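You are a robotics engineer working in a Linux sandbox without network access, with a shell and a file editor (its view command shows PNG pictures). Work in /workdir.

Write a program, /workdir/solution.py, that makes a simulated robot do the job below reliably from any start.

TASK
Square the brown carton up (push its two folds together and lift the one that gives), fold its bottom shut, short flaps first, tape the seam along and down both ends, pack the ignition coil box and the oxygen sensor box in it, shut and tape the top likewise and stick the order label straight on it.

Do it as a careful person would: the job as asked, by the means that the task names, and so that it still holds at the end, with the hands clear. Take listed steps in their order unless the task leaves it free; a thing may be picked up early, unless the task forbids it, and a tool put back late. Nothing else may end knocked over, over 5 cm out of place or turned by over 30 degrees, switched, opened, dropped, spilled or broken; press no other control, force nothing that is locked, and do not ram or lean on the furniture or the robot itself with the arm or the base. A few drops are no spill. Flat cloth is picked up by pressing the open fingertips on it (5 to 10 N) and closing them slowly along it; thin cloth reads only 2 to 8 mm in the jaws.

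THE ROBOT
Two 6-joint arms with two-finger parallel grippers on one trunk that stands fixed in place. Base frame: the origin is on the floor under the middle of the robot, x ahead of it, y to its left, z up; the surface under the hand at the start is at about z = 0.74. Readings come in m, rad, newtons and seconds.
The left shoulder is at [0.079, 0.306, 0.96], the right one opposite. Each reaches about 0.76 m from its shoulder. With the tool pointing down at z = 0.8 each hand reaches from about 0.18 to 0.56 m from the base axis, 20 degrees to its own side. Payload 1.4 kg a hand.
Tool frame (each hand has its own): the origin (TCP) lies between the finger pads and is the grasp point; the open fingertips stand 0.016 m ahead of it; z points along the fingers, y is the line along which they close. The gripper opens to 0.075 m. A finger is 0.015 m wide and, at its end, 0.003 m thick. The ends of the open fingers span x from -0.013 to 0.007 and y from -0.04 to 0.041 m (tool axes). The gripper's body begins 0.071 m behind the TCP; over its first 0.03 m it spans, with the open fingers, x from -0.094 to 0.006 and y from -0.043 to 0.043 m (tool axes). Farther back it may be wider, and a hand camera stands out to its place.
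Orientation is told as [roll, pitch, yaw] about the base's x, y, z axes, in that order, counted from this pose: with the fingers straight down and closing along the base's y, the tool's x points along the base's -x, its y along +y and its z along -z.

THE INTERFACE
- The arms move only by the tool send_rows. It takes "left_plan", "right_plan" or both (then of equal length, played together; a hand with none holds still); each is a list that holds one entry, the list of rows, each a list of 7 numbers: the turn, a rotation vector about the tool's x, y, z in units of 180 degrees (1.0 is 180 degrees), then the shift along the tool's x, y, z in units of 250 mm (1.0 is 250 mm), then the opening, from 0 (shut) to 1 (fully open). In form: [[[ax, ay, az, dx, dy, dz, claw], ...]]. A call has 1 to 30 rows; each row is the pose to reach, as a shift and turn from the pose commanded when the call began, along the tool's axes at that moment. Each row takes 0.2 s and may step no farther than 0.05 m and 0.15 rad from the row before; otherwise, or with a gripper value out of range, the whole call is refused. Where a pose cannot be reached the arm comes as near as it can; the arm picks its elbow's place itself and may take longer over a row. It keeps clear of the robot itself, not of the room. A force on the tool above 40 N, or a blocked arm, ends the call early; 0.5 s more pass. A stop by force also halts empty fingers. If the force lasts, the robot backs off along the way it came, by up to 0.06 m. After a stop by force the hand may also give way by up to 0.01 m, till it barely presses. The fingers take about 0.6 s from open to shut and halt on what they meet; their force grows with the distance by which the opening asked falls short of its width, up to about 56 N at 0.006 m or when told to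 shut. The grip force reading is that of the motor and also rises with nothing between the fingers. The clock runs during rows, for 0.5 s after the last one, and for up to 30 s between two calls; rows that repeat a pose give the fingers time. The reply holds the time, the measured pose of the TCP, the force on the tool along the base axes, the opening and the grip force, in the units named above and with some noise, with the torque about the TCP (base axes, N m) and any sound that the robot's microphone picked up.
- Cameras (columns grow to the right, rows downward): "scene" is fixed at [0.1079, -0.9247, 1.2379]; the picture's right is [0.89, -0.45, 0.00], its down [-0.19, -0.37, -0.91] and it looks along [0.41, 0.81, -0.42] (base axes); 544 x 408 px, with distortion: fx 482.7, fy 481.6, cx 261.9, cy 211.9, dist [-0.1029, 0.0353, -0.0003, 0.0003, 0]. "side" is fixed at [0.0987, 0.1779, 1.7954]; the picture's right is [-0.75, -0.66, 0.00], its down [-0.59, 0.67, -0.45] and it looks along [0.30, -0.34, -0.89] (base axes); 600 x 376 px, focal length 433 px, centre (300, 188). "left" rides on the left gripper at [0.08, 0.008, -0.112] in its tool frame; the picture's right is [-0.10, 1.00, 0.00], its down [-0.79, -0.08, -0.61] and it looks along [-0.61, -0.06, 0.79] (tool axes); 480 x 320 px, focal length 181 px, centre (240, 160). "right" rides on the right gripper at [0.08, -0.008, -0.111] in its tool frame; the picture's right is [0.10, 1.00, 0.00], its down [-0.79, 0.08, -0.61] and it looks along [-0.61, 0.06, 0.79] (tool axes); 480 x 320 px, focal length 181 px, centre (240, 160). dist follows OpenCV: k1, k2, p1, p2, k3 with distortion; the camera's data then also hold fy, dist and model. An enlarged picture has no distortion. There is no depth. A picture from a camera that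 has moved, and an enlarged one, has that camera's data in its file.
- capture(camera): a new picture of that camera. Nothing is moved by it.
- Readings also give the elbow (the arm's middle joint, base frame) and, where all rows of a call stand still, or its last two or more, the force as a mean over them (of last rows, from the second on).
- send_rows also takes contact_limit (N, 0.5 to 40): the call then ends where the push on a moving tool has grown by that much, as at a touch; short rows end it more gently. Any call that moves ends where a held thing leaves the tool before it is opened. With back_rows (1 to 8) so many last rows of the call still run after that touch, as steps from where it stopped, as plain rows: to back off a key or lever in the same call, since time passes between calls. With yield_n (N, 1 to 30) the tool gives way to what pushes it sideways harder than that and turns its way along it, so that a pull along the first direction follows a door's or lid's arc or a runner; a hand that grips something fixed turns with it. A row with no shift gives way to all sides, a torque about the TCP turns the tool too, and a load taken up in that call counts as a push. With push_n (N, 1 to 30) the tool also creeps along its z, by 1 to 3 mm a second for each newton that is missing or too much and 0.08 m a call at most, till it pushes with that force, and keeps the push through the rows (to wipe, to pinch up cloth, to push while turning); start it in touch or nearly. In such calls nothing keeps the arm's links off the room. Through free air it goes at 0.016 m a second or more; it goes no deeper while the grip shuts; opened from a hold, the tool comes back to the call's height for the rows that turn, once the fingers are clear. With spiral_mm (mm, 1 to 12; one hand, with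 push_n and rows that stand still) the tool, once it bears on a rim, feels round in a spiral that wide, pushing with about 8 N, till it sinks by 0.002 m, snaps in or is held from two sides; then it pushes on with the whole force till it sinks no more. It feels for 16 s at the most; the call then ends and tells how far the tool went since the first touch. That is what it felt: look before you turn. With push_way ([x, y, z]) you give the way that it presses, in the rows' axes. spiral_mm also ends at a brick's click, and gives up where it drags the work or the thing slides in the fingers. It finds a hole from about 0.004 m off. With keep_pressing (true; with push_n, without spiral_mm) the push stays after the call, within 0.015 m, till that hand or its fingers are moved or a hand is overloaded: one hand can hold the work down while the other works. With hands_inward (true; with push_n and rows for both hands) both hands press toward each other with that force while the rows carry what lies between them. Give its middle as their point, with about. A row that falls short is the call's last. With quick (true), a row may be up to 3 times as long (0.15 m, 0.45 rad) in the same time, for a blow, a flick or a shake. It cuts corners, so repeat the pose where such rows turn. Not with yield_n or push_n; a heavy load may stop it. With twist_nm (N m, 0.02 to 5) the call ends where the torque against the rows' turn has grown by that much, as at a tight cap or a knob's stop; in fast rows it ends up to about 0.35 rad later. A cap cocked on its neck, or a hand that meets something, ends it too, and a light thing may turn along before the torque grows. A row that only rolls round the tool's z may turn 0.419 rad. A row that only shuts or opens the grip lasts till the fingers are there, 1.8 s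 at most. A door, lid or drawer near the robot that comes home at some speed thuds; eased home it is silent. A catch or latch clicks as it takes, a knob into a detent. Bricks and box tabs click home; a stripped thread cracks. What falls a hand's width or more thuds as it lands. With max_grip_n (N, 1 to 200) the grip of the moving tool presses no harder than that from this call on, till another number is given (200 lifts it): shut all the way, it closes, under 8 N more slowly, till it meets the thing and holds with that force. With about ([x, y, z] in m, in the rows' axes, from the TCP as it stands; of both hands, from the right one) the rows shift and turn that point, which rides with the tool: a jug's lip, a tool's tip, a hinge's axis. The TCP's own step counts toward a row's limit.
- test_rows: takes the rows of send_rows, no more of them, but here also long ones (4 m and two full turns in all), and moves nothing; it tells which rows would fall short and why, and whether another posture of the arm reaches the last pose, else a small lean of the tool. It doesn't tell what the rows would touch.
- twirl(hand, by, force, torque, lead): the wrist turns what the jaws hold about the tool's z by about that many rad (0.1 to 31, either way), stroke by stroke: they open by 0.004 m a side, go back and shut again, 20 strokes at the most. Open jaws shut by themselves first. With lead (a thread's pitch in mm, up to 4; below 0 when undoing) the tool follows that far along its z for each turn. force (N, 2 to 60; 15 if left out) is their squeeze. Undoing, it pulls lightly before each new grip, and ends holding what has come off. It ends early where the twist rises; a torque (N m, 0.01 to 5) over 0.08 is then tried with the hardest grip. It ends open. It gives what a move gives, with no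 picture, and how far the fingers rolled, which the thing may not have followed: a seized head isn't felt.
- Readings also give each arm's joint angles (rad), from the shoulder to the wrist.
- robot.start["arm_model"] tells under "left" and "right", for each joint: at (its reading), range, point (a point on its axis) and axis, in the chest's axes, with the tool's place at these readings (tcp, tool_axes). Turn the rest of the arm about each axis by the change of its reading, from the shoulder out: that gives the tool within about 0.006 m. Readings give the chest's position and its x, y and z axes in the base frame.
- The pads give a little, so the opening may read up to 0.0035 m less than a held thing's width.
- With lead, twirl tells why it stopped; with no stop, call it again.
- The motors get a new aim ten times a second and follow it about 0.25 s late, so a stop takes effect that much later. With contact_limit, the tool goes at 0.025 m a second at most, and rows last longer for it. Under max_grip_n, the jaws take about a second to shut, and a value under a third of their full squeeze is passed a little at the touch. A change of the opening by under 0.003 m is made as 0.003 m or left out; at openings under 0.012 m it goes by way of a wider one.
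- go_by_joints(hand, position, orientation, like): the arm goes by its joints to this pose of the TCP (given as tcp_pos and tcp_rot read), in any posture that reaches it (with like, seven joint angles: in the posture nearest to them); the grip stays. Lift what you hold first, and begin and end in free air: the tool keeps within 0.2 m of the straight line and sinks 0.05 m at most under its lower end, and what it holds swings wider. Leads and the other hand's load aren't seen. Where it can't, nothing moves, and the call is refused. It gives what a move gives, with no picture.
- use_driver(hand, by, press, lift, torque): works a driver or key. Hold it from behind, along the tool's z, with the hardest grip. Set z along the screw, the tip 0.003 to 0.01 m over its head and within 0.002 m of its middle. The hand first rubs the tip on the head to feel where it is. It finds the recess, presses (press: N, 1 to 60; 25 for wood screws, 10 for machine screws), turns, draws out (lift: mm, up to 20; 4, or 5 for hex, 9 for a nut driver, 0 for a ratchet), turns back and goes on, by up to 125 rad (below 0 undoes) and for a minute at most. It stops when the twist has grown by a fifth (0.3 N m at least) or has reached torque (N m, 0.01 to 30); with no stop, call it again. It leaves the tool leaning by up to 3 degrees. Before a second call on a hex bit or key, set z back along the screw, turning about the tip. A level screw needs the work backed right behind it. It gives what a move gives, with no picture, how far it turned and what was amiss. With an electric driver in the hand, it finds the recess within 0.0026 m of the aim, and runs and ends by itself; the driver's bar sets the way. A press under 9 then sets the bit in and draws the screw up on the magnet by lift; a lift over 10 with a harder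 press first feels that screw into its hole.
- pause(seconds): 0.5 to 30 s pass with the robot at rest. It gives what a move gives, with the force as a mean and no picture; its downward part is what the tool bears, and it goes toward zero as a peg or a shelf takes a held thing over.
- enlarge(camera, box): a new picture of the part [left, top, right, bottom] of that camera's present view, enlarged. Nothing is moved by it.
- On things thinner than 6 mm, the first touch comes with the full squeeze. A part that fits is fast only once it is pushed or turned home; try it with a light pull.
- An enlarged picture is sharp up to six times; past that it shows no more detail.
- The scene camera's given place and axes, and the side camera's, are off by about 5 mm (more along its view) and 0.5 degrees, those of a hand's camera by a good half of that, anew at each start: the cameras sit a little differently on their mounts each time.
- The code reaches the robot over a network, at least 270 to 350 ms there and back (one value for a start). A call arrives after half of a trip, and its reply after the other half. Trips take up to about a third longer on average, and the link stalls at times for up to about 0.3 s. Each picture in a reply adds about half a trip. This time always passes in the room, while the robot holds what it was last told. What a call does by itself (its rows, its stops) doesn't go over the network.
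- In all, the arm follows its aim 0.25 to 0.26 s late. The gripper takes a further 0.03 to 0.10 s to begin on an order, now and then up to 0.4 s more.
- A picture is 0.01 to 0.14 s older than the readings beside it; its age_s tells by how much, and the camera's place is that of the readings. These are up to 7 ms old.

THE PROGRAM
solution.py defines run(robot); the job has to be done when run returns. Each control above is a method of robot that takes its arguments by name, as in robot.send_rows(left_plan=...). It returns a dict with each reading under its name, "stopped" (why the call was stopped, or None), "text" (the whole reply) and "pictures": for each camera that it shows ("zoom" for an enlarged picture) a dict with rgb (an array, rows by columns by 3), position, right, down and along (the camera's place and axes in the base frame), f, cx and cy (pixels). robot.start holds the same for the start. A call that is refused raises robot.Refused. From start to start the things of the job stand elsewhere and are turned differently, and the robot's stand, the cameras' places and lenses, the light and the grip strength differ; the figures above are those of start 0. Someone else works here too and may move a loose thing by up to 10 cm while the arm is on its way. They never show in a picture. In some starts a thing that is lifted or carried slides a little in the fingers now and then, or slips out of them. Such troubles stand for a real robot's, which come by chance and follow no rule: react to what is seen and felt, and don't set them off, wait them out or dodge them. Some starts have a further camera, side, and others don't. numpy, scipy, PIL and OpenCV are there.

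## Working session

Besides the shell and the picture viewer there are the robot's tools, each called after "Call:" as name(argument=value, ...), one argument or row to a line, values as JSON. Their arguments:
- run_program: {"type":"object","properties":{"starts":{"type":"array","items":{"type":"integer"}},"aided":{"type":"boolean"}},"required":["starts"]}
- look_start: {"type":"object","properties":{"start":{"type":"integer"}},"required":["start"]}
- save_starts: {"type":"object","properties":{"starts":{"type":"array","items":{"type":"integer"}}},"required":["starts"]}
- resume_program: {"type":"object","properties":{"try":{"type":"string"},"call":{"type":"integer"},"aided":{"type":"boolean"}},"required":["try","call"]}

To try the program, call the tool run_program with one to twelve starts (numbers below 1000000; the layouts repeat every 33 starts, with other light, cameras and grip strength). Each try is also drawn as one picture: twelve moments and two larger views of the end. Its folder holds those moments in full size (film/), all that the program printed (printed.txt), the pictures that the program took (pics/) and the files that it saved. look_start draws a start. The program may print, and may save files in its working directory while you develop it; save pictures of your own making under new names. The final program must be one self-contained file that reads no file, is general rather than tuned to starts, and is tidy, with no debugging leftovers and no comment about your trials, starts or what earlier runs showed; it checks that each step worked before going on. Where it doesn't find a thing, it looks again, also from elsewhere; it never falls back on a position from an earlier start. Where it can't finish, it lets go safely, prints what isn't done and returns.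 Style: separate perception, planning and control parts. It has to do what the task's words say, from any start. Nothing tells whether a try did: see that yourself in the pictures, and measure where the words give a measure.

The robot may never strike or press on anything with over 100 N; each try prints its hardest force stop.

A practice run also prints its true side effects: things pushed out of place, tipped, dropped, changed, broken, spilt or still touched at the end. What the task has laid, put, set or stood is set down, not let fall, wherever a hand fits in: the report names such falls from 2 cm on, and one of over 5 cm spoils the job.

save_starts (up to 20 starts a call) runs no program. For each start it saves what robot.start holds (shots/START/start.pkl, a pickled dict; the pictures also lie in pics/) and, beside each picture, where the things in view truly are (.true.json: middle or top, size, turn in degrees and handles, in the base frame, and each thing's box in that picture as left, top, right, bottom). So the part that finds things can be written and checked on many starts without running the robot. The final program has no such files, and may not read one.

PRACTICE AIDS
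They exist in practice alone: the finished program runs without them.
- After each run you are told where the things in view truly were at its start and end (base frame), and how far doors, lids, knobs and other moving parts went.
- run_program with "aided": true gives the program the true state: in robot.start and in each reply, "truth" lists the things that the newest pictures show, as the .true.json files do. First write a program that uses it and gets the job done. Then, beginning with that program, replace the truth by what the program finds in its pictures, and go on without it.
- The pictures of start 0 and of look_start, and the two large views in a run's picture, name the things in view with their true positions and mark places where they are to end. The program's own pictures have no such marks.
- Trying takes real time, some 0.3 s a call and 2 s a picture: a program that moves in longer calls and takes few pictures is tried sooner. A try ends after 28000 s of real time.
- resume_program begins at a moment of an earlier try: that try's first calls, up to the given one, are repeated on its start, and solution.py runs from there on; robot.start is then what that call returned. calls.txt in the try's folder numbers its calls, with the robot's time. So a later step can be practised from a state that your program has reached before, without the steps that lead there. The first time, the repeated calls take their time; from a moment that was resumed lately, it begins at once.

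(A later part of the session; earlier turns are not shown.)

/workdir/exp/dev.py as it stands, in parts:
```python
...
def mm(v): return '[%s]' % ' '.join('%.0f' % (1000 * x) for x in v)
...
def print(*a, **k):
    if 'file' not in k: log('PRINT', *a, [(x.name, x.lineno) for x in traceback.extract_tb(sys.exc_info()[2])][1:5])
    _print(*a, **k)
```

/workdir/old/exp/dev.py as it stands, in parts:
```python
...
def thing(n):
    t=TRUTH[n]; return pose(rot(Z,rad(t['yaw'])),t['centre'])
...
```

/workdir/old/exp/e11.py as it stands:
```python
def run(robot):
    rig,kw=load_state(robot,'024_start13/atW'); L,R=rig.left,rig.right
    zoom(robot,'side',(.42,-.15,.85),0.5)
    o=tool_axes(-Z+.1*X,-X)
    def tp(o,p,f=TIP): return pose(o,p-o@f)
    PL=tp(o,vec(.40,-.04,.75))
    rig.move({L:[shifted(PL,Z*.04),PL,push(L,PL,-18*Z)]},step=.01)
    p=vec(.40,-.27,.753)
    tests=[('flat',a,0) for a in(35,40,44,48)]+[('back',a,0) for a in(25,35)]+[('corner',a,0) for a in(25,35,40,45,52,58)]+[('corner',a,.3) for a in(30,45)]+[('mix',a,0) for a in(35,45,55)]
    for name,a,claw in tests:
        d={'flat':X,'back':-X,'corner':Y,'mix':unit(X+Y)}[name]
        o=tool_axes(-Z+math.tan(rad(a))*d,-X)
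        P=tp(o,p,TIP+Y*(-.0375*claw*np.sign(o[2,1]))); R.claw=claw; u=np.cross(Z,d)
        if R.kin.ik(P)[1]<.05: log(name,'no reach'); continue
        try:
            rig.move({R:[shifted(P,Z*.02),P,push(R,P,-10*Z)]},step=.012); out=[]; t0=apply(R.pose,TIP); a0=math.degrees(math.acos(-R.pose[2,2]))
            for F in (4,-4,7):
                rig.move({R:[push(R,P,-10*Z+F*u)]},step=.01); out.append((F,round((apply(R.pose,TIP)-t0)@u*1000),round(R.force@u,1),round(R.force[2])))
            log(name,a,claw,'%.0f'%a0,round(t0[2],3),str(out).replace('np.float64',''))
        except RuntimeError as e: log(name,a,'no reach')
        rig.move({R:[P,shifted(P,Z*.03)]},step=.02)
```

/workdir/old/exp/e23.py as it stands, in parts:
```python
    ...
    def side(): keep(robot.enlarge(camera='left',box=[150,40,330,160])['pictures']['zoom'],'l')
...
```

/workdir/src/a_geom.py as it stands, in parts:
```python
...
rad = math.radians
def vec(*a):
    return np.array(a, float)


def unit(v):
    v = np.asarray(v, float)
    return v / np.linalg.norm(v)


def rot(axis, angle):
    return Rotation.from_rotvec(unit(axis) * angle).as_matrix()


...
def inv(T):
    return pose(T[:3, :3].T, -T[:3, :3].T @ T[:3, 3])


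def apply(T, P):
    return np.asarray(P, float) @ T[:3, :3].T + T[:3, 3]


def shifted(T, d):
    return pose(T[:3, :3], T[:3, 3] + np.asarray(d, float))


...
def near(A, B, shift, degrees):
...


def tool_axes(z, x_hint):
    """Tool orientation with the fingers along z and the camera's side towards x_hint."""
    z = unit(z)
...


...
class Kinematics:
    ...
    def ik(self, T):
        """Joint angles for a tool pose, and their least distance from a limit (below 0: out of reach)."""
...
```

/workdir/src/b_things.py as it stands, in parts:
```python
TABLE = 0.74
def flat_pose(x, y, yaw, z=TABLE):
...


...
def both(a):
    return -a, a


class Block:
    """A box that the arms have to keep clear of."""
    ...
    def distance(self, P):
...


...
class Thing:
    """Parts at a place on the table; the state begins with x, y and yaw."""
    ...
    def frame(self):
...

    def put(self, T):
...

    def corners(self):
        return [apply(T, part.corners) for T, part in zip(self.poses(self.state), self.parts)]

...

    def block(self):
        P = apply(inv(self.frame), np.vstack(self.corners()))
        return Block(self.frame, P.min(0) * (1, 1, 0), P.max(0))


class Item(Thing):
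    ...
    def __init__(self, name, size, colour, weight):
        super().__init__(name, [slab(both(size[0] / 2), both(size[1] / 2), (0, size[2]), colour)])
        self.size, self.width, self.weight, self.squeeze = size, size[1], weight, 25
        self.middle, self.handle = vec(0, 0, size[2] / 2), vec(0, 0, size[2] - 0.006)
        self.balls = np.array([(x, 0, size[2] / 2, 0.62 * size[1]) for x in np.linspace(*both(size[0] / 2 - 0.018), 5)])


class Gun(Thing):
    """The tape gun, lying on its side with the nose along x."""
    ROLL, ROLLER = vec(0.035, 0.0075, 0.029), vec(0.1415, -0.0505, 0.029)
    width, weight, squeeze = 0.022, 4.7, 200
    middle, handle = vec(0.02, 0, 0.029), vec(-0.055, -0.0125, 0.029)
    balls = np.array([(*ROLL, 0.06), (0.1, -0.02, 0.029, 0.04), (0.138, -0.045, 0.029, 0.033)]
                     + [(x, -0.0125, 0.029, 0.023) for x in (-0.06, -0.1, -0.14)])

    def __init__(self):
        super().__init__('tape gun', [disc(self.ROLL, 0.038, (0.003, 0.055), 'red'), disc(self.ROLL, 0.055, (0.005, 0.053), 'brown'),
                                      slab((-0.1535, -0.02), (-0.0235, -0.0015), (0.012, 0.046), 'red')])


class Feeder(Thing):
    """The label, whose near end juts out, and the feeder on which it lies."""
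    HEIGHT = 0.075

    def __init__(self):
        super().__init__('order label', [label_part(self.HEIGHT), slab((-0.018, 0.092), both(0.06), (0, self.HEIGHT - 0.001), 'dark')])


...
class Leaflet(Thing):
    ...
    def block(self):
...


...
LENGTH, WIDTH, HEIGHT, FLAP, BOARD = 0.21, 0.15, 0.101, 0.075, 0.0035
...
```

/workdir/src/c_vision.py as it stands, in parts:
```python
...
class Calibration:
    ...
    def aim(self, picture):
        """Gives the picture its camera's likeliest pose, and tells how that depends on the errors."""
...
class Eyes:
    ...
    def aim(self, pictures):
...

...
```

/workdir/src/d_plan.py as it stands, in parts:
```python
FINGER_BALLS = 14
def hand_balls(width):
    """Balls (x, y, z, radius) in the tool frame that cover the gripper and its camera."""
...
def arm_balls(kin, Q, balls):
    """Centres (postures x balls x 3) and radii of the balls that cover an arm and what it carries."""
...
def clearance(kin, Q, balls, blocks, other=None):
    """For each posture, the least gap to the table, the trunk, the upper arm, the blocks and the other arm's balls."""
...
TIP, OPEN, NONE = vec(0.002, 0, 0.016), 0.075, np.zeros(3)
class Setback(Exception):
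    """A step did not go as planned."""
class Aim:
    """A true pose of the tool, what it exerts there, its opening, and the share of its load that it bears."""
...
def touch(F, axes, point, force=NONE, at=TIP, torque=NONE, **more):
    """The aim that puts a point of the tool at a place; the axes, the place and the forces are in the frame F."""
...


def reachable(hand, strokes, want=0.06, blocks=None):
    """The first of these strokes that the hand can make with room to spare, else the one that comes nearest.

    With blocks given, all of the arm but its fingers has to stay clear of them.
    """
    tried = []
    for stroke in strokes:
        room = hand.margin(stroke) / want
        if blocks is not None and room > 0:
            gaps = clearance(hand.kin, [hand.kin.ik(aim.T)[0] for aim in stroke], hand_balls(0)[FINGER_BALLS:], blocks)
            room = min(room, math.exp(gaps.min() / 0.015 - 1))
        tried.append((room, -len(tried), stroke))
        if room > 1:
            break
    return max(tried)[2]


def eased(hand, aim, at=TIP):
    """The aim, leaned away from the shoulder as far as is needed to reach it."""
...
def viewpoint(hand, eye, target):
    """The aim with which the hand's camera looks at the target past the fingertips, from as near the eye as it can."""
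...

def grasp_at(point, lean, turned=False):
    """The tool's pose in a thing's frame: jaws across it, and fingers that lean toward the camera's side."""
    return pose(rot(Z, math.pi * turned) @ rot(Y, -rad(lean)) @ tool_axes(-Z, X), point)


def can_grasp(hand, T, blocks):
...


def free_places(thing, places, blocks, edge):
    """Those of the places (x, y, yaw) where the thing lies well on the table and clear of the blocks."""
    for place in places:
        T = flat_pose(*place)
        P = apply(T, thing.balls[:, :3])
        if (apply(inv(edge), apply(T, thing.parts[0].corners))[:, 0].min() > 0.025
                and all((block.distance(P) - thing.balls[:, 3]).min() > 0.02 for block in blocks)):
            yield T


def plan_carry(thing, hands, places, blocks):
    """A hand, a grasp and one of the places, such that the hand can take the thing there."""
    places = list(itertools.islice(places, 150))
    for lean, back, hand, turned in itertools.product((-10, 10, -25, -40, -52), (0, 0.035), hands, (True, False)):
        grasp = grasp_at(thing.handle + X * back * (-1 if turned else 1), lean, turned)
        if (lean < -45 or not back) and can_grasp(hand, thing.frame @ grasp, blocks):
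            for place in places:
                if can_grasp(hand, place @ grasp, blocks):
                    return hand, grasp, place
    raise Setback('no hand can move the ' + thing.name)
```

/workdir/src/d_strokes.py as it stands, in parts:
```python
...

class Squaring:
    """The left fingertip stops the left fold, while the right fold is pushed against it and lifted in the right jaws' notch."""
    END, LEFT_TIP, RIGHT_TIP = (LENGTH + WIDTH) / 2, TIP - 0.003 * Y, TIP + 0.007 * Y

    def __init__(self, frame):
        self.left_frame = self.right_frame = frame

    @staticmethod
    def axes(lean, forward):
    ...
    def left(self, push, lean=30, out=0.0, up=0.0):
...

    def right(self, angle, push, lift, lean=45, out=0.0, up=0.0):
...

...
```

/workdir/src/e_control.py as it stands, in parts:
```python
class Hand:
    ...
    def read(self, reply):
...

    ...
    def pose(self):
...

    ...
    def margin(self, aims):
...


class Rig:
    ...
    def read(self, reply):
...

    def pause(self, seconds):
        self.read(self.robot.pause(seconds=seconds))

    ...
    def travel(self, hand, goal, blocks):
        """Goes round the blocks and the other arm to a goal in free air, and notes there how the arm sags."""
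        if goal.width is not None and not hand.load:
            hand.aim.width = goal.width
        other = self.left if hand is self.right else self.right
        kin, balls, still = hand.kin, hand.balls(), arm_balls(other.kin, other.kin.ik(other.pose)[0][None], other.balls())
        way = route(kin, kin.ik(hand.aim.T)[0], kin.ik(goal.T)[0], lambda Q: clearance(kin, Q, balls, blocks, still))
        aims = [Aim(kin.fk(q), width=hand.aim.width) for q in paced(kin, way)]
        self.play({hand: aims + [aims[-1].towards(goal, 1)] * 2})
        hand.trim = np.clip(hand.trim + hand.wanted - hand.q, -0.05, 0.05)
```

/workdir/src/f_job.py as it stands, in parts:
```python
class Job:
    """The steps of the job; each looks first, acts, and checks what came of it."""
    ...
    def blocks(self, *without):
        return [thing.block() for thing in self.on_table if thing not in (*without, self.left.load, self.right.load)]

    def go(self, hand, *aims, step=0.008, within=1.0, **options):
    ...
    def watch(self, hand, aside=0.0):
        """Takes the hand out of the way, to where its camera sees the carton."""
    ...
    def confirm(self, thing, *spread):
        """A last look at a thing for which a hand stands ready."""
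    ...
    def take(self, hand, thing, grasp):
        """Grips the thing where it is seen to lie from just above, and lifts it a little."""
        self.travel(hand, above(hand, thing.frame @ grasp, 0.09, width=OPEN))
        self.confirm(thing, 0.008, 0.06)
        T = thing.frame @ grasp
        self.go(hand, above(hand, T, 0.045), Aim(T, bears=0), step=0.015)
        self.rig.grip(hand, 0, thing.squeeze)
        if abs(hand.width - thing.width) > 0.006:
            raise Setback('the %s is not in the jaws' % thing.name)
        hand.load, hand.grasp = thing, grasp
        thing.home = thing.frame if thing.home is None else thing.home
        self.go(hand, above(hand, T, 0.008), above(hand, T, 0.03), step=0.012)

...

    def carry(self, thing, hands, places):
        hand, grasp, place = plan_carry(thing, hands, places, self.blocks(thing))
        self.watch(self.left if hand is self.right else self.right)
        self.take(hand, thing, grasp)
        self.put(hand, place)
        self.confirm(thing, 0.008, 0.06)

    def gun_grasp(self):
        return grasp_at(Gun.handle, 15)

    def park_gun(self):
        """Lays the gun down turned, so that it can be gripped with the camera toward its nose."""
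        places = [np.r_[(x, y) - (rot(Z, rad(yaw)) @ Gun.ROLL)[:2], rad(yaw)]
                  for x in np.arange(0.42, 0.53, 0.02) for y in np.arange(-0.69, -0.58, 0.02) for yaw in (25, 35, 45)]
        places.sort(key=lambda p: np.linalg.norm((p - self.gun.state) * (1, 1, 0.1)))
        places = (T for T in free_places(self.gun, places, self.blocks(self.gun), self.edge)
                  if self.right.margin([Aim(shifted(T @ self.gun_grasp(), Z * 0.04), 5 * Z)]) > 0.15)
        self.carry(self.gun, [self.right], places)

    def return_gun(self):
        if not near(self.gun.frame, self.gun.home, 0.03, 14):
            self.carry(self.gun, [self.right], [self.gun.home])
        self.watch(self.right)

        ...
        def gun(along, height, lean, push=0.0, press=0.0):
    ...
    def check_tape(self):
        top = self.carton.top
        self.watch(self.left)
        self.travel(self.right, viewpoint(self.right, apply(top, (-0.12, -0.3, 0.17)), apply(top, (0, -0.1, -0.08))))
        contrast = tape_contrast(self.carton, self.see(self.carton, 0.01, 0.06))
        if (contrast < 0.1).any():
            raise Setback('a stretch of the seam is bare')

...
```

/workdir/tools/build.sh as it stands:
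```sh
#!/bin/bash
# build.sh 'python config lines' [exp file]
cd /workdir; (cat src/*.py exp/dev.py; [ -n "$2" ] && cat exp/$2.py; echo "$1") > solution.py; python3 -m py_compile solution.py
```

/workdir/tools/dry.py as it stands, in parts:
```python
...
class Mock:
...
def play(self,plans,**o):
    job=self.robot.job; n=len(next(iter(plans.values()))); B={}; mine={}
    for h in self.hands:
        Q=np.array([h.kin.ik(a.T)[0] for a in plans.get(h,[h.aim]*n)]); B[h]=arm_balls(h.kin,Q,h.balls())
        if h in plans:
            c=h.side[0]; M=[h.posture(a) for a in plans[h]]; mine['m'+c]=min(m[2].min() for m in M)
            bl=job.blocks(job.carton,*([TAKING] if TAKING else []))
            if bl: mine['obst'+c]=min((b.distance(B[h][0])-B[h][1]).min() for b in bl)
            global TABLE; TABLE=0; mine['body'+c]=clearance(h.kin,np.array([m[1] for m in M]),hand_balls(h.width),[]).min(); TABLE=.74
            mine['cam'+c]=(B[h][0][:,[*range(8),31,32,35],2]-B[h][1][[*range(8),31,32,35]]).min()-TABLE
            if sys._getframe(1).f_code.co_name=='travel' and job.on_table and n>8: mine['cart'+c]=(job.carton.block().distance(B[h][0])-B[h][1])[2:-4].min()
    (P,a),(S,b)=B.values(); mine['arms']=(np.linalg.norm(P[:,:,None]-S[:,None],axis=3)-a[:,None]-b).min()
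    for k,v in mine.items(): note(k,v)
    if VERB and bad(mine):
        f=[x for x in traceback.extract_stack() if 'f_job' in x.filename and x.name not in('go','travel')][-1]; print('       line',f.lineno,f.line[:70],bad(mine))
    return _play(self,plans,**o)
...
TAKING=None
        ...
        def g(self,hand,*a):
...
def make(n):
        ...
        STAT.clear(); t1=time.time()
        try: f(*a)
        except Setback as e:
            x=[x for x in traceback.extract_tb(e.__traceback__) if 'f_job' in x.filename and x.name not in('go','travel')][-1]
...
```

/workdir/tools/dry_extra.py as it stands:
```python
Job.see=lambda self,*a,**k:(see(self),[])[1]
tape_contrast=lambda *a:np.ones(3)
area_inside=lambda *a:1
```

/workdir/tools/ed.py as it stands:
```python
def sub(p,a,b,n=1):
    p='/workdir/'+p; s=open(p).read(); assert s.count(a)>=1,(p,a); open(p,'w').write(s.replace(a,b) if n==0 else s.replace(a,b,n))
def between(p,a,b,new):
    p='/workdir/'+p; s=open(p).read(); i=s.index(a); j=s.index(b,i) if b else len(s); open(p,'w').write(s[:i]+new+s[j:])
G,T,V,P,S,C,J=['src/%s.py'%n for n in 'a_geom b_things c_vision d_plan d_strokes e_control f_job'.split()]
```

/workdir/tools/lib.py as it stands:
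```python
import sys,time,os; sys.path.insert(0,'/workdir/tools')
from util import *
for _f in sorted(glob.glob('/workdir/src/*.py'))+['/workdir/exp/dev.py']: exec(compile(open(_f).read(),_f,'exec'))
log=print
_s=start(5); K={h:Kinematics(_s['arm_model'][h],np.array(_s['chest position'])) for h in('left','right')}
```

```bash
cd /workdir && sed -i 's/^log=print/print=log=_print/' tools/lib.py && python3 tools/dry.py 13 2 9 24 26 7 31 25 29 17; python3 - <<'E'
import pickle,numpy as np
L=pickle.load(open('/workdir/tools/layouts.pkl','rb'))
for n in range(33):
    t=L[n]['things']; e=L[n]['edge']
    print(n,'edge %.2f %+.0f'%(e[0,3],np.degrees(np.arctan2(e[1,0],e[0,0]))),' '.join('%s(%.2f,%.2f,%.0f)'%(k[:3] if k!='tape gun' else 'gun',t[k][0],t[k][1],np.degrees(t[k][2])) for k in ('carton','coil','sensor','label feeder','tape gun','leaflet')))
E
```

```text
13 0.415  107 calls 20 looks 405 s cpu 10 | 2 make_room obstl=0.007 (1s) | 10 tape FAIL a pose is out of the right hand's reach line 353
2 0.421  2 calls 0 looks 7 s cpu 0 | 1 park_gun FAIL no hand can move the tape gun line 138
9 0.415  2 calls 0 looks 7 s cpu 0 | 1 park_gun FAIL no hand can move the tape gun line 138
24 0.415  19 calls 4 looks 46 s cpu 2 | 2 make_room FAIL no hand can move the oxygen sensor box line 138
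26 0.415  107 calls 20 looks 401 s cpu 10 | 10 tape FAIL a pose is out of the right hand's reach line 353
7 0.415  116 calls 22 looks 426 s cpu 12 | 3 slide_carton bodyr=0.004 (1s) | 4 square_up obstl=-0.010 (0s) | 10 tape FAIL a pose is out of the right hand's reach line 353
31 0.415  116 calls 22 looks 424 s cpu 12 | 4 square_up obstl=0.007 (0s) | 10 tape FAIL a pose is out of the right hand's reach line 353
25 0.415  108 calls 20 looks 406 s cpu 10 | 4 square_up obstl=-0.019 (0s) | 10 tape FAIL a pose is out of the right hand's reach line 353
29 0.415  118 calls 22 looks 441 s cpu 13 | 2 make_room obstr=-0.026 arms=-0.007 (3s) | 4 square_up obstl=-0.016 (0s) | 10 tape FAIL a pose is out of the right hand's reach line 353
17 0.428  108 calls 20 looks 405 s cpu 10 | 10 tape FAIL a pose is out of the right hand's reach line 353
0 edge 0.23 +1 car(0.43,-0.31,39) coi(0.30,0.01,-84) sen(0.48,0.00,-116) lab(0.65,0.01,16) gun(0.65,-0.63,153) lea(0.70,-0.29,1)
1 edge 0.29 -3 car(0.47,-0.25,-29) coi(0.45,0.08,-153) sen(0.69,-0.01,-177) lab(0.68,0.14,7) gun(0.47,-0.53,-16) lea(0.73,-0.26,-7)
2 edge 0.33 -2 car(0.48,-0.30,-38) coi(0.46,0.00,-40) sen(0.50,0.16,51) lab(0.69,0.06,-23) gun(0.60,-0.69,27) lea(0.73,-0.29,-3)
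3 edge 0.27 -5 car(0.50,-0.07,-6) coi(0.39,0.32,121) sen(0.35,0.15,93) lab(0.51,0.23,1) gun(0.52,-0.53,10) lea(0.67,-0.17,-9)
4 edge 0.24 +6 car(0.39,-0.05,-11) coi(0.36,0.20,-164) sen(0.57,0.15,10) lab(0.61,0.27,26) gun(0.54,-0.38,17) lea(0.74,-0.15,4)
5 edge 0.26 -1 car(0.43,-0.26,4) coi(0.30,0.12,-90) sen(0.51,0.05,-115) lab(0.62,0.16,14) gun(0.51,-0.53,29) lea(0.65,-0.15,4)
6 edge 0.31 -4 car(0.46,-0.07,9) coi(0.45,0.22,29) sen(0.65,0.10,-155) lab(0.62,0.23,-4) gun(0.50,-0.46,-15) lea(0.75,-0.20,6)
7 edge 0.24 -6 car(0.40,-0.30,-58) coi(0.33,0.00,90) sen(0.45,-0.02,-178) lab(0.53,0.13,-3) gun(0.45,-0.68,12) lea(0.63,-0.32,-14)
8 edge 0.29 -3 car(0.43,-0.35,-15) coi(0.39,0.08,89) sen(0.48,-0.07,127) lab(0.62,0.02,-41) gun(0.56,-0.68,-12) lea(0.75,-0.34,-7)
9 edge 0.27 -5 car(0.42,-0.36,-25) coi(0.35,0.02,74) sen(0.47,0.01,106) lab(0.61,0.01,30) gun(0.49,-0.58,-10) lea(0.74,-0.17,-9)
10 edge 0.23 -0 car(0.35,-0.24,-2) coi(0.34,0.23,-71) sen(0.37,0.06,12) lab(0.48,0.22,10) gun(0.43,-0.58,12) lea(0.58,-0.25,16)
11 edge 0.23 -8 car(0.38,-0.12,22) coi(0.28,0.22,-95) sen(0.37,0.21,-94) lab(0.49,0.26,9) gun(0.38,-0.54,2) lea(0.60,-0.26,11)
12 edge 0.24 +2 car(0.42,-0.17,31) coi(0.31,0.17,-70) sen(0.48,0.10,153) lab(0.44,0.27,29) gun(0.58,-0.46,9) lea(0.70,-0.11,-4)
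13 edge 0.19 -3 car(0.39,-0.22,-16) coi(0.54,0.07,-91) sen(0.32,0.15,83) lab(0.42,0.24,7) gun(0.48,-0.48,-11) lea(0.63,-0.10,1)
14 edge 0.31 -1 car(0.50,-0.16,-1) coi(0.43,0.17,11) sen(0.60,0.10,-152) lab(0.61,0.23,0) gun(0.52,-0.51,7) lea(0.78,-0.15,-0)
15 edge 0.25 -6 car(0.48,-0.19,-6) coi(0.29,0.04,-91) sen(0.42,0.16,-53) lab(0.62,0.15,22) gun(0.56,-0.60,72) lea(0.69,-0.14,-18)
16 edge 0.29 -5 car(0.44,-0.18,6) coi(0.46,0.22,170) sen(0.40,0.09,-17) lab(0.67,0.14,24) gun(0.44,-0.58,-23) lea(0.69,-0.29,3)
17 edge 0.34 -4 car(0.51,-0.24,20) coi(0.50,0.12,-113) sen(0.67,-0.00,-137) lab(0.66,0.19,-21) gun(0.58,-0.59,-2) lea(0.76,-0.13,-11)
18 edge 0.19 +7 car(0.35,-0.15,27) coi(0.49,0.07,-155) sen(0.33,0.15,57) lab(0.47,0.27,19) gun(0.53,-0.53,-1) lea(0.67,-0.15,10)
19 edge 0.28 +4 car(0.49,-0.32,29) coi(0.41,0.01,77) sen(0.47,0.22,108) lab(0.63,0.11,25) gun(0.51,-0.62,14) lea(0.70,-0.23,-1)
20 edge 0.30 -0 car(0.50,-0.15,-27) coi(0.37,0.20,-102) sen(0.57,0.10,-164) lab(0.48,0.30,9) gun(0.52,-0.46,-16) lea(0.75,-0.30,0)
21 edge 0.23 +4 car(0.37,-0.29,6) coi(0.28,0.03,-103) sen(0.44,0.03,38) lab(0.58,0.11,-45) gun(0.40,-0.55,-9) lea(0.61,-0.35,-4)
22 edge 0.21 +0 car(0.41,-0.09,21) coi(0.28,0.24,-96) sen(0.49,0.22,-107) lab(0.60,0.17,-34) gun(0.43,-0.50,20) lea(0.67,-0.25,3)
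23 edge 0.33 +4 car(0.52,-0.24,-34) coi(0.49,0.03,-32) sen(0.45,0.25,20) lab(0.64,0.14,14) gun(0.62,-0.52,26) lea(0.80,-0.16,2)
24 edge 0.28 -4 car(0.54,-0.16,77) coi(0.38,0.10,-92) sen(0.52,0.09,-91) lab(0.59,0.09,-2) gun(0.57,-0.62,23) lea(0.74,-0.21,-7)
25 edge 0.28 -5 car(0.40,-0.31,-23) coi(0.43,0.20,117) sen(0.42,-0.03,-132) lab(0.55,0.07,-36) gun(0.41,-0.65,3) lea(0.69,-0.37,6)
26 edge 0.29 -6 car(0.46,-0.22,-10) coi(0.43,0.09,173) sen(0.44,0.21,152) lab(0.66,0.15,5) gun(0.52,-0.52,13) lea(0.72,-0.21,7)
27 edge 0.24 -3 car(0.38,-0.23,-16) coi(0.32,0.12,-111) sen(0.52,0.07,-163) lab(0.45,0.22,-6) gun(0.43,-0.51,20) lea(0.66,-0.16,1)
28 edge 0.34 +2 car(0.52,-0.16,26) coi(0.39,0.19,-91) sen(0.52,0.22,-10) lab(0.63,0.30,-13) gun(0.66,-0.47,9) lea(0.81,-0.11,-3)
29 edge 0.25 +1 car(0.50,-0.36,0) coi(0.36,-0.03,23) sen(0.60,-0.01,-169) lab(0.46,0.14,-9) gun(0.53,-0.64,-7) lea(0.69,-0.29,3)
30 edge 0.19 -1 car(0.36,-0.13,14) coi(0.23,0.16,-77) sen(0.38,0.15,-54) lab(0.52,0.17,-16) gun(0.46,-0.45,15) lea(0.67,-0.13,-0)
31 edge 0.29 +3 car(0.44,-0.33,-15) coi(0.40,0.09,-75) sen(0.39,-0.08,-4) lab(0.52,0.16,28) gun(0.62,-0.59,1) lea(0.71,-0.14,-1)
32 edge 0.28 -7 car(0.49,-0.16,-24) coi(0.43,0.26,-26) sen(0.44,0.10,0) lab(0.59,0.27,-24) gun(0.53,-0.50,-11) lea(0.74,-0.25,0)
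```

```bash
cd /workdir && cat > /tmp/t.py <<'E'
import sys; sys.argv=['x']; __name__='x'
exec(open('/workdir/tools/dry.py').read())
m,job=make(13); R=job.right
for eye in [(-.12,-.3,.1),(-.16,-.26,.08),(-.16,-.26,.14),(-.2,-.26,.14),(-.2,-.3,.1),(-.16,-.22,.1)]:
  o=[]
  for x in (.415,.445):
    for z in (.916,.843):
        top=flat_pose(x,-.105,rad(52),z); a=viewpoint(R,apply(top,eye),apply(top,(0,-.1,-.05)))
        b=Block(top,(-.08,-.11,-.2),(.08,.11,0)); 
        o.append('%.2f %s c%.3f'%(R.margin([a]),mm(apply(inv(top)@a.T,(0.08,0,-.112))-eye),clearance(R.kin,R.kin.ik(a.T)[0],hand_balls(OPEN),[b])[0]))
  print(eye,o)
for n in (2,9):
    m,job=make(n); g=job.gun; bl=job.blocks(g)
    places = [np.r_[(x, y) - (rot(Z, rad(yaw)) @ Gun.ROLL)[:2], rad(yaw)] for x in np.arange(0.42, 0.53, 0.02) for y in np.arange(-0.69, -0.58, 0.02) for yaw in (25, 35, 45)]
    fp=list(free_places(g,places,bl,job.edge)); print(n,len(places),len(fp),sum(job.right.margin([Aim(shifted(T @ job.gun_grasp(), Z * 0.04), 5 * Z)]) > 0.15 for T in fp))
    for lean in (-10,10,-25,-40,15):
        for t in (True,False):
            T=g.frame@grasp_at(g.handle,lean,t); q,mg=job.right.kin.ik(T); print('  ',lean,t,round(mg,2),clearance(job.right.kin,q,hand_balls(OPEN),bl), round(job.right.margin([Aim(T, 3 * Z), Aim(shifted(T, 0.015 * Z), 3 * Z)]),2), sum(can_grasp(job.right,P@grasp_at(g.handle,lean,t),bl) for P in fp))
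E
python3 /tmp/t.py
```

```text
(-0.12, -0.3, 0.1) ['-0.20 [14 112 -80] c0.001', '0.12 [14 112 -80] c0.002', '-0.56 [14 112 -80] c-0.008', '-0.39 [14 112 -80] c-0.001']
(-0.16, -0.26, 0.08) ['0.11 [-49 63 -40] c0.035', '0.14 [7 56 -40] c0.024', '0.25 [-18 88 -40] c0.025', '0.14 [-49 63 -0] c0.056']
(-0.16, -0.26, 0.14) ['0.11 [-18 88 -40] c0.052', '0.22 [-49 63 -40] c0.066', '0.15 [-18 88 -80] c0.033', '0.25 [-18 88 -40] c0.053']
(-0.2, -0.26, 0.14) ['0.18 [-18 88 -40] c0.064', '0.13 [7 56 -40] c0.063', '0.24 [-18 88 -80] c0.044', '0.13 [-49 63 -40] c0.084']
(-0.2, -0.3, 0.1) ['0.14 [14 112 -40] c0.037', '0.15 [-18 88 -40] c0.053', '0.10 [14 112 -80] c0.022', '0.10 [14 112 0] c0.058']
(-0.16, -0.22, 0.1) ['0.13 [-25 32 -40] c0.037', '0.26 [-25 32 0] c0.057', '0.15 [7 56 -40] c0.024', '0.24 [-25 32 -40] c0.038']
2 108 101 34
   -10 True -1.24 [0.002] -1.43 36
   -10 False -1.23 [0.002] -1.42 36
   10 True -1.59 [0.004] -1.78 23
   10 False -0.97 [0.007] -1.14 42
   -25 True -1.02 [0.004] -1.2 42
   -25 False -1.49 [0.001] -1.69 26
   -40 True -0.84 [0.009] -1.0 41
   -40 False -1.83 [0.005] -2.05 12
   15 True -1.68 [0.005] -1.87 22
   15 False -0.91 [0.008] -1.08 41
9 108 47 4
   -10 True 0.75 [-0.] 0.71 4
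   -10 False -0.61 [-0.] -0.61 4
   10 True -0.3 [-0.001] -0.35 2
   10 False -0.54 [0.] -0.54 8
   -25 True 1.18 [-0.] 1.15 7
   -25 False -0.68 [-0.] -0.68 3
   -40 True 1.13 [0.001] 1.15 9
   -40 False -1.14 [-0.001] -1.23 1
   15 True -0.44 [-0.001] -0.52 2
   15 False -0.53 [0.001] -0.53 8
```

View /workdir/view/layouts.png

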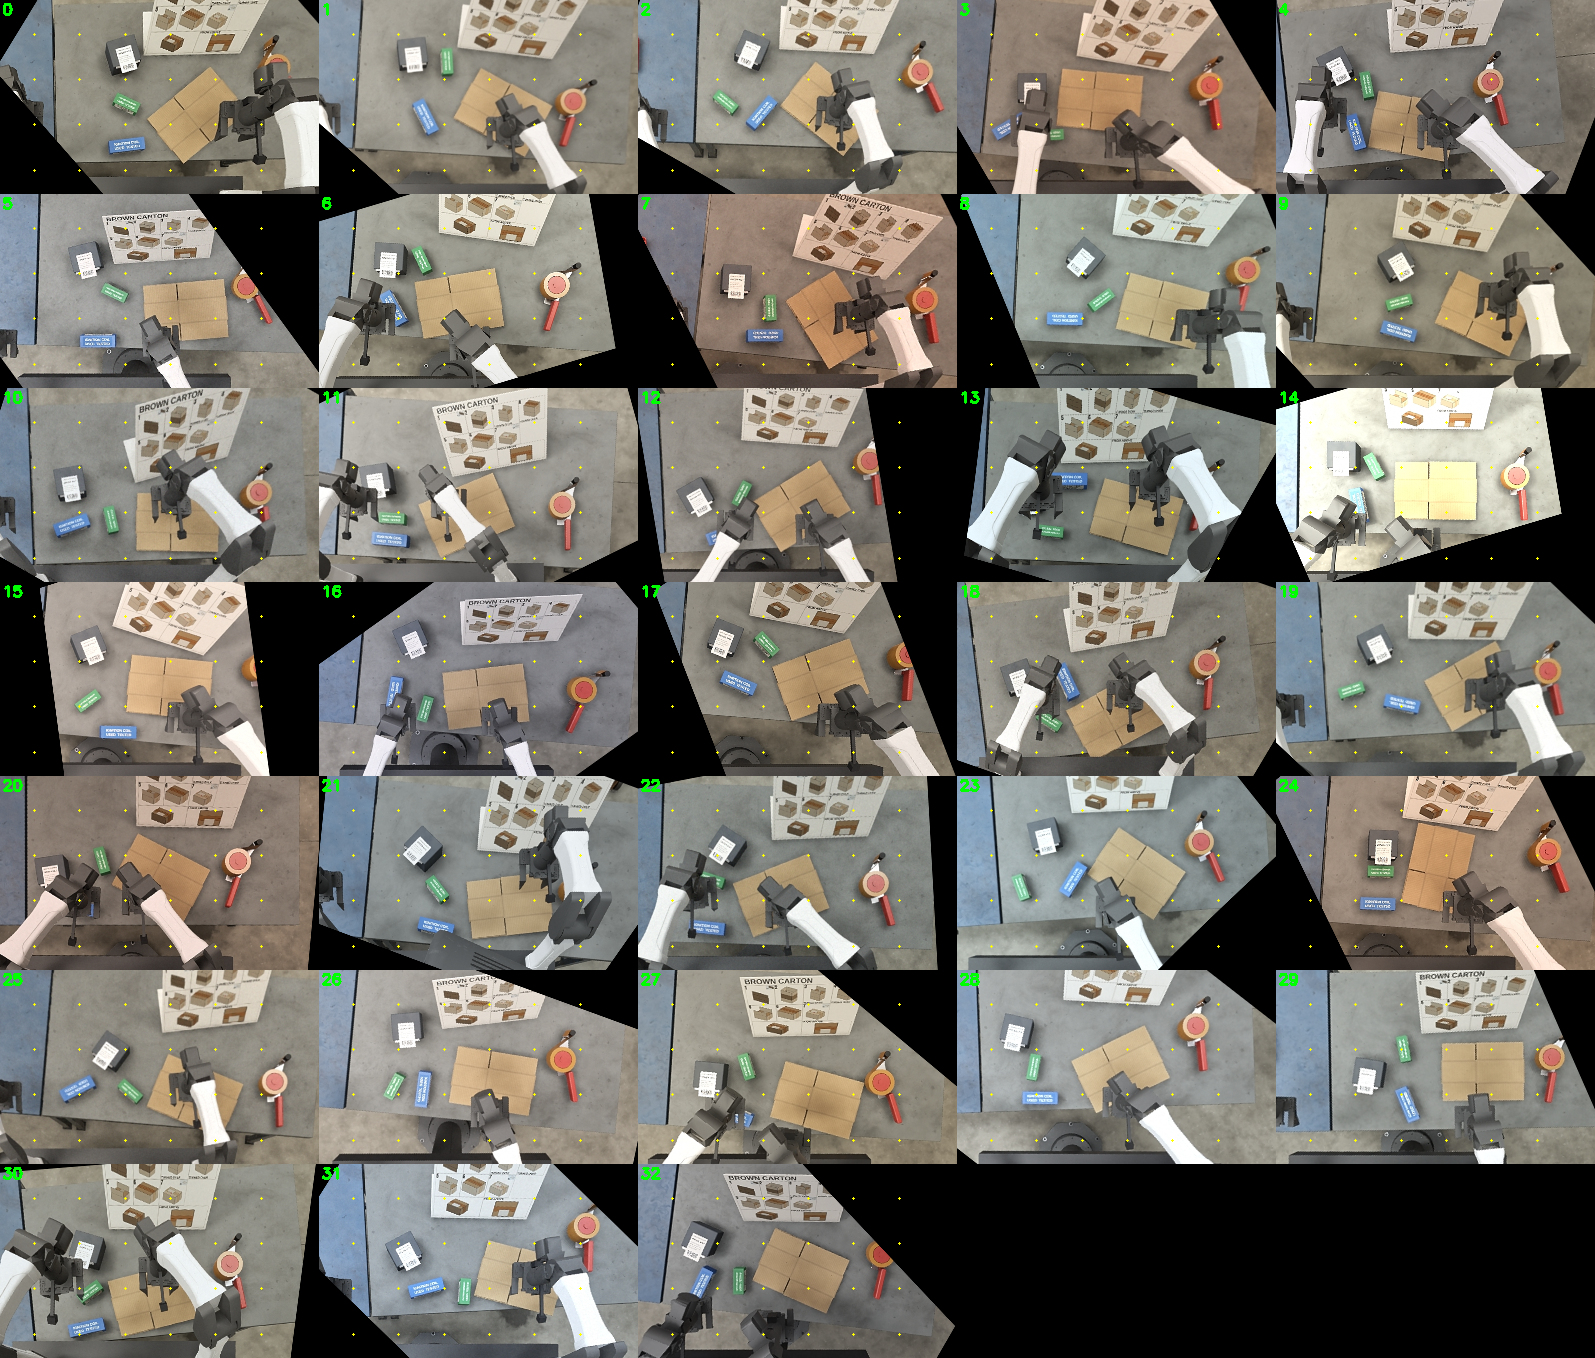

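```bash
cd /workdir && python3 - <<'E'
exec(open('tools/ed.py').read())
sub(T,'''    def block(self):
        P = apply(inv(self.frame), np.vstack(self.corners()))
        return Block(self.frame, P.min(0) * (1, 1, 0), P.max(0))''','''    def blocks(self):
        P = apply(inv(self.frame), np.vstack(self.corners()))
        return [Block(self.frame, P.min(0) * (1, 1, 0), P.max(0))]''')
sub(T,'''    def block(self):
        return Block(self.frame @ self.LEAN, (0, -0.21, 0), (0.1, 0.21, 0.305))''','''    def blocks(self):
        return [Block(self.frame @ self.LEAN, (0, -0.21, 0), (0.1, 0.21, 0.305))]''')
sub(T,'''    HEIGHT = 0.075
''','''    HEIGHT, blocks = 0.075, Thing.part_blocks
''')
sub(J,"return [thing.block() for thing in self.on_table if thing not in (*without, self.left.load, self.right.load)]",
 "return [block for thing in self.on_table if thing not in (*without, self.left.load, self.right.load) for block in thing.blocks()]")
sub('tools/dry.py','job.carton.block()','job.carton.blocks()[0]')
sub(J,"apply(top, (-0.12, -0.3, 0.17)), apply(top, (0, -0.1, -0.08))","apply(top, (-0.22, -0.26, 0.06)), apply(top, (0, -0.15, -0.1))")
between(P,"def grasp_at(","def free_places",'''def grasp_at(point, lean, turned=False, tilt=0):
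    """The tool's pose in a thing's frame: jaws across it, and fingers that lean toward the camera's side."""
    return pose(rot(X, rad(tilt)) @ rot(Z, math.pi * turned) @ rot(Y, -rad(lean)) @ tool_axes(-Z, X), point)


def can_grasp(hand, T, blocks):
    q, margin = hand.kin.ik(T)
    return (margin > 0.05 and clearance(hand.kin, q, hand_balls(OPEN), [block for block in blocks if block.half.min() > 0.01])[0] > 0.002
            and hand.margin([Aim(T, 3 * Z), Aim(shifted(T, 0.015 * Z), 3 * Z)]) > 0.03)


''')
E
cat > /tmp/t.py <<'E'
import sys; sys.argv=['x']; __name__='x'
exec(open('/workdir/tools/dry.py').read())
m,job=make(13); R=job.right
for eye,tg in [((-.22,-.26,.06),(0,-.15,-.1)),((-.2,-.26,.06),(-.03,-.2,-.15)),((-.15,-.26,.06),(-.03,-.2,-.15)),((-.25,-.28,.06),(0,-.2,-.12))]:
  o=[]
  for x in (.415,.445):
    for z in (.916,.843):
        top=flat_pose(x,-.105,rad(52),z); a=viewpoint(R,apply(top,eye),apply(top,tg))
        b=Block(top,(-.08,-.11,-.2),(.08,.11,0)); C=apply(inv(a.T@job.eyes.mounts['right'])@top,(0,-.11,-.025))
        o.append('%.2f %s px%s'%(R.margin([a]),mm(apply(inv(top)@a.T,(0.08,0,-.112))),(C[:2]/C[2]*181+(240,160)).round()))
  print(eye,o)
m,job=make(2); g=job.gun; bl=job.blocks(g)
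print([(l,t,r) for r in (0,12,-12,24,-24) for l in (-10,10,-25,-40,-52) for t in (1,0) if can_grasp(job.right,g.frame@grasp_at(g.handle,l,t,r),bl)])
print([(l,t,d,a) for d in (0,.02,.03) for a in (0,-10,-20) for l in (-10,10,-25,-40,-52) for t in (1,0) if can_grasp(job.right,flat_pose(*g.state+(-d*.76,d*.65,rad(a)))@grasp_at(g.handle,l,t),bl)])
m,job=make(24); g=job.items[1]; bl=job.blocks(g)
for h in job.rig.hands:
  for l,b in ((-10,0),(10,0),(-25,0),(-25,.03),(-40,.03),(-52,.035),(20,-.03)):
    for t in (1,0):
        T=g.frame@grasp_at(g.handle+X*b*(-1 if t else 1),l,t); q,mg=h.kin.ik(T)
        if mg>-.1: print(h.side,l,b,t,round(mg,2),[clearance(h.kin,q,hand_balls(w),bl).round(3) for w in (.075,.06)])
E
python3 /tmp/t.py
```

```text
(-0.22, -0.26, 0.06) ['0.14 [-245 -228 20] px[281. 126.]', '0.28 [-245 -228 60] px[281. 121.]', '0.29 [-213 -204 20] px[289. 131.]', '0.11 [-245 -228 60] px[281. 120.]']
(-0.2, -0.26, 0.06) ['0.31 [-225 -228 20] px[339. 156.]', '0.36 [-225 -228 60] px[336. 143.]', '0.13 [-193 -204 20] px[361. 161.]', '0.21 [-225 -228 20] px[343. 151.]']
(-0.15, -0.26, 0.06) ['0.31 [-199 -197 60] px[347. 148.]', '0.19 [-175 -228 20] px[370. 161.]', '0.34 [-199 -197 20] px[358. 160.]', '0.31 [-199 -197 60] px[350. 144.]']
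(-0.25, -0.28, 0.06) ['0.16 [-275 -248 20] px[312. 123.]', '0.27 [-275 -248 60] px[311. 117.]', '0.32 [-243 -224 20] px[324. 126.]', '0.22 [-275 -248 20] px[315. 119.]']
[]
[(-52, 1, 0, -20), (-52, 1, 0.02, -20), (-52, 1, 0.03, -10), (-40, 1, 0.03, -20), (-52, 1, 0.03, -20)]
left -10 0 1 0.47 [array([-0.008]), array([-0.008])]
left -10 0 0 0.1 [array([-0.008]), array([-0.008])]
left 10 0 0 0.22 [array([-0.012]), array([-0.012])]
left -25 0 1 0.71 [array([-0.01]), array([-0.01])]
left -25 0 0 -0.02 [array([-0.01]), array([-0.01])]
left -25 0.03 1 0.71 [array([-0.008]), array([-0.006])]
left -40 0.03 1 0.75 [array([-0.013]), array([-0.009])]
left -52 0.035 1 0.64 [array([-0.007]), array([-0.003])]
left 20 -0.03 0 0.33 [array([-0.013]), array([-0.007])]
right -40 0.03 0 0.42 [array([-0.014]), array([-0.009])]
right -52 0.035 0 0.72 [array([-0.014]), array([-0.01])]
right 20 -0.03 1 -0.08 [array([-0.014]), array([-0.009])]
```

```bash
cd /workdir && cat > /tmp/t.py <<'E'
import sys; sys.argv=['x']; __name__='x'
exec(open('/workdir/tools/dry.py').read())
m,job=make(24); g=job.items[1]; bl=job.feeder.blocks(); print(apply(inv(job.feeder.frame),g.frame[:3,3]))
for h in job.rig.hands[:1]:
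  for l in (-52,-40,-25,-10,10,25):
   for b in (.04,-.04):
    for t in (1,0):
        T=g.frame@grasp_at(g.handle+X*b*(-1 if t else 1),l,t); q,mg=h.kin.ik(T)
        if mg>0:
            P,r=arm_balls(h.kin,q[None],hand_balls(.062)); print(l,b,t,round(mg,2),[((b.distance(P)-r).min().round(3),(b.distance(P)-r).argmin()) for b in bl], clearance(h.kin,q,hand_balls(.062),job.blocks(g,job.feeder)))
E
python3 /tmp/t.py | sed 's/np.float64//g;s/np.int64//g'
```

```text
[-0.07   0.004  0.   ]
-52 0.04 1 0.64 [((0.002), (14)), ((-0.001), (12))] [0.019]
-52 -0.04 1 0.68 [((-0.019), (16)), ((-0.011), (16))] [0.019]
-40 0.04 1 0.73 [((-0.006), (14)), ((-0.004), (16))] [0.018]
-40 -0.04 1 0.8 [((-0.015), (16)), ((-0.009), (16))] [0.018]
-25 0.04 1 0.71 [((-0.006), (14)), ((-0.005), (16))] [0.017]
-25 -0.04 1 0.59 [((-0.01), (16)), ((-0.006), (16))] [0.017]
-25 -0.04 0 0.06 [((-0.01), (17)), ((-0.005), (17))] [0.017]
-10 0.04 1 0.56 [((-0.004), (16)), ((-0.004), (16))] [0.017]
-10 0.04 0 0.03 [((-0.008), (17)), ((-0.005), (17))] [0.017]
-10 -0.04 1 0.22 [((-0.008), (16)), ((-0.005), (16))] [0.017]
-10 -0.04 0 0.18 [((-0.003), (17)), ((-0.004), (17))] [0.017]
10 0.04 1 0.22 [((-0.013), (18)), ((-0.007), (16))] [0.018]
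10 0.04 0 0.14 [((-0.013), (19)), ((-0.007), (17))] [0.018]
10 -0.04 0 0.3 [((0.012), (17)), ((-0.006), (17))] [0.018]
25 0.04 0 0.19 [((-0.018), (17)), ((-0.011), (17))] [0.019]
25 -0.04 0 0.37 [((0.023), (13)), ((-0.001), (17))] [0.019]
```

```bash
cd /workdir && python3 - <<'E'
exec(open('tools/ed.py').read())
sub(J,"apply(top, (-0.22, -0.26, 0.06)), apply(top, (0, -0.15, -0.1))","apply(top, (-0.2, -0.28, 0.07)), apply(top, (-0.03, -0.2, -0.15))")
sub(P,"def grasp_at(point, lean, turned=False, tilt=0):","def grasp_at(point, lean, turned=False):")
sub(P,"rot(X, rad(tilt)) @ rot(Z, math.pi * turned)","rot(Z, math.pi * turned)")
between(P,"def can_grasp(","def free_places",'''def can_grasp(hand, T, blocks):
    q, margin = hand.kin.ik(T)
    standing = [block for block in blocks if block.T[2, 3] > TABLE + 0.01]
    return (margin > 0.05 and clearance(hand.kin, q, hand_balls(OPEN), standing)[0] > 0.006
            and hand.margin([Aim(T, 3 * Z), Aim(shifted(T, 0.015 * Z), 3 * Z)]) > 0.03)


''')
sub(P,'''"""A hand, a grasp and one of the places, such that the hand can take the thing there."""''','''"""A hand, a grasp and one of the places, such that the hand can take the thing there; else None."""''')
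sub(P,"    raise Setback('no hand can move the ' + thing.name)\n","")
sub(P,"def reachable(hand, strokes, want=0.06, blocks=None):","def reachable(hand, strokes, want=0.06, blocks=None, touching=FINGER_BALLS):")
sub(P,"hand_balls(0)[FINGER_BALLS:]","hand_balls(0)[touching:]")
sub(P,"all of the arm but its fingers has to","all of the arm but the balls that may be touching has to")
sub(S,'''class Squaring:''','''def hooking(hand, thing, end, camera):
    """The shut fingers go behind one end of the thing and draw it toward the shoulder."""
    far, axes = -np.sign(apply(inv(thing.frame), hand.kin.base)[1]), tool_axes(-Z, X * camera)
    return [eased(hand, touch(thing.frame, axes, end + (0, far * (thing.width / 2 + y), z), at=NONE, width=0), NONE)
            for y, z in ((0.012, 0.09), (0.012, 0.03), (0.012, 0), (-0.06, 0), (-0.045, 0.07))]


class Squaring:''')
sub(T,'''        self.balls = np.array([(x, 0, size[2] / 2''','''        self.ends = [vec(x, 0, size[2]) for x in both(size[0] / 2 - 0.008)]
        self.balls = np.array([(x, 0, size[2] / 2''')
sub(T,"    middle, handle = vec(0.02, 0, 0.029), vec(-0.055, -0.0125, 0.029)","    middle, handle, ends = vec(0.02, 0, 0.029), vec(-0.055, -0.0125, 0.029), [vec(-0.135, -0.0125, 0.044)]")
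between(J,"    def carry(self","    def gun_grasp",'''    def carry(self, thing, hands, places):
        plan = plan_carry(thing, hands, places, self.blocks(thing))
        if not plan:
            self.draw_near(thing, min(hands, key=lambda hand: np.linalg.norm(thing.frame[:3, 3] - hand.kin.base)))
            raise Setback('the %s lay where no hand could grip it' % thing.name)
        hand, grasp, place = plan
        self.watch(self.rig.other(hand))
        self.take(hand, thing, grasp)
        self.put(hand, place)
        self.confirm(thing, 0.008, 0.06)

    def draw_near(self, thing, hand):
        def stroke():
            return reachable(hand, (hooking(hand, thing, end, camera) for end in thing.ends for camera in (1, -1)), 0.04, self.blocks(thing), 0)
        self.watch(self.rig.other(hand))
        self.travel(hand, stroke()[0])
        self.confirm(thing, 0.008, 0.06)
        thing.note_home()
        self.go(hand, *stroke(), step=0.01)

''')
sub(J,"        thing.home = thing.frame if thing.home is None else thing.home\n","        thing.note_home()\n")
sub(T,'''    def corners(self):''','''    def note_home(self):
        self.home = self.state if self.home is None else self.home

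    def corners(self):''')
between(J,"        if not near(self.gun.frame, self.gun.home","        self.watch(self.right)",'''        home = self.gun.home
        inward = unit(self.right.kin.base[:2] - home[:2])
        if not near(self.gun.frame, flat_pose(*home), 0.03, 14):
            self.carry(self.gun, [self.right], [flat_pose(*home + (*inward * shift, rad(turn)))
                                                for shift, turn in ((0, 0), (0.015, 0), (0.015, -10), (0.015, 10), (0.025, -17), (0.025, 17))])
''')
sub(C,'''    def pause(self''','''    def other(self, hand):
        return self.left if hand is self.right else self.right

    def pause(self''')
sub(C,"        other = self.left if hand is self.right else self.right\n","        other = self.other(hand)\n")
sub('tools/dry.py','''        try: f(*a)
''','''        try:
            for k in range(3):
                try: f(*a); break
                except Setback as e:
                    if 'lay where' not in str(e) or k==2: raise
                    out.append('HOOK '+str(e)[4:12])
''')
E
cat >> tools/dry_extra.py <<'E'
_dn=Job.draw_near
def dn(self,thing,hand):
    global TAKING; TAKING=thing; _dn(self,thing,hand); TAKING=None
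    p=apply(inv(thing.frame),hand.aim.T[:3,3]); far=-np.sign(apply(inv(thing.frame), hand.kin.base)[1]); piv=-p[0]*.45
    thing.put(thing.frame@pose(rot(Z,math.atan(-far*.062/(p[0]-piv))),X*piv)@pose(np.eye(3),-X*piv))
Job.draw_near=dn
E
python3 tools/dry.py 2 9 24 26 7 > /tmp/a.txt & python3 tools/dry.py 31 25 29 17 13; wait; cat /tmp/a.txt
```

```text
31 0.415  258 calls 54 looks 965 s cpu 28 | 2 make_room obstl=0.004 (2s) | 13 pack obstl=0.004 (3s) | 14 pack arms=-0.013 obstl=0.002 (3s) | 20 stick_label obstl=0.003 (3s)
25 0.415  253 calls 52 looks 959 s cpu 27 | 2 make_room obstl=0.003 (1s) | 4 square_up obstl=-0.010 (0s) | 13 pack obstr=0.007 ml=0.015 (3s) | 14 pack obstl=-0.006 (4s) | 20 stick_label obstl=0.002 (2s)
29 0.415  261 calls 54 looks 995 s cpu 30 | 2 make_room obstr=-0.025 arms=-0.018 (3s) | 4 square_up obstl=-0.016 (0s) | 13 pack obstr=-0.008 arms=0.004 obstl=-0.006 (3s) | 14 pack arms=-0.001 (3s) | 20 stick_label obstl=0.003 (2s)
17 0.428  249 calls 52 looks 948 s cpu 27 | 20 stick_label obstl=0.002 (2s)
13 0.415  247 calls 52 looks 945 s cpu 26 | 2 make_room obstl=0.007 (2s) | 13 pack arms=-0.003 obstl=0.008 (2s) | 14 pack arms=0.000 obstl=0.007 (3s) | 20 stick_label obstl=0.003 (2s)
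2 0.421  253 calls 53 looks 972 s cpu 27 | HOOK tape gun | 3 slide_carton caml=0.002 (1s) | 13 pack ml=0.023 (3s) | 20 stick_label obstl=0.002 (2s)
9 0.415  258 calls 54 looks 969 s cpu 28 | 20 stick_label obstl=0.000 (2s)
24 0.415  258 calls 55 looks 986 s cpu 29 | HOOK oxygen s | 2 make_room obstl=-0.003 (2s) | 3 slide_carton arms=-0.008 (1s) | 20 stick_label obstl=0.002 (2s)
26 0.415  248 calls 52 looks 944 s cpu 25 | 20 stick_label obstl=0.002 (1s)
7 0.415  248 calls 52 looks 946 s cpu 27 | 2 make_room obstl=0.006 (3s) | 3 slide_carton bodyr=0.004 (1s) | 4 square_up obstl=-0.000 (0s) | 10 tape obstr=0.008 (3s) | 13 pack arms=0.000 obstl=-0.004 (3s) | 14 pack arms=-0.013 obstl=-0.001 (3s) | 20 stick_label obstl=0.002 (2s)
```

```bash
cd /workdir && tools/build.sh 'RETRY=True; cv2.setNumThreads(1)' && df -h /workdir | tail -1 && free -g | head -2
```

```text
/dev/vda        252G  2.0G   80G   3% /
               total        used        free      shared  buff/cache   available
Mem:               3           0           3           0           0           3
```

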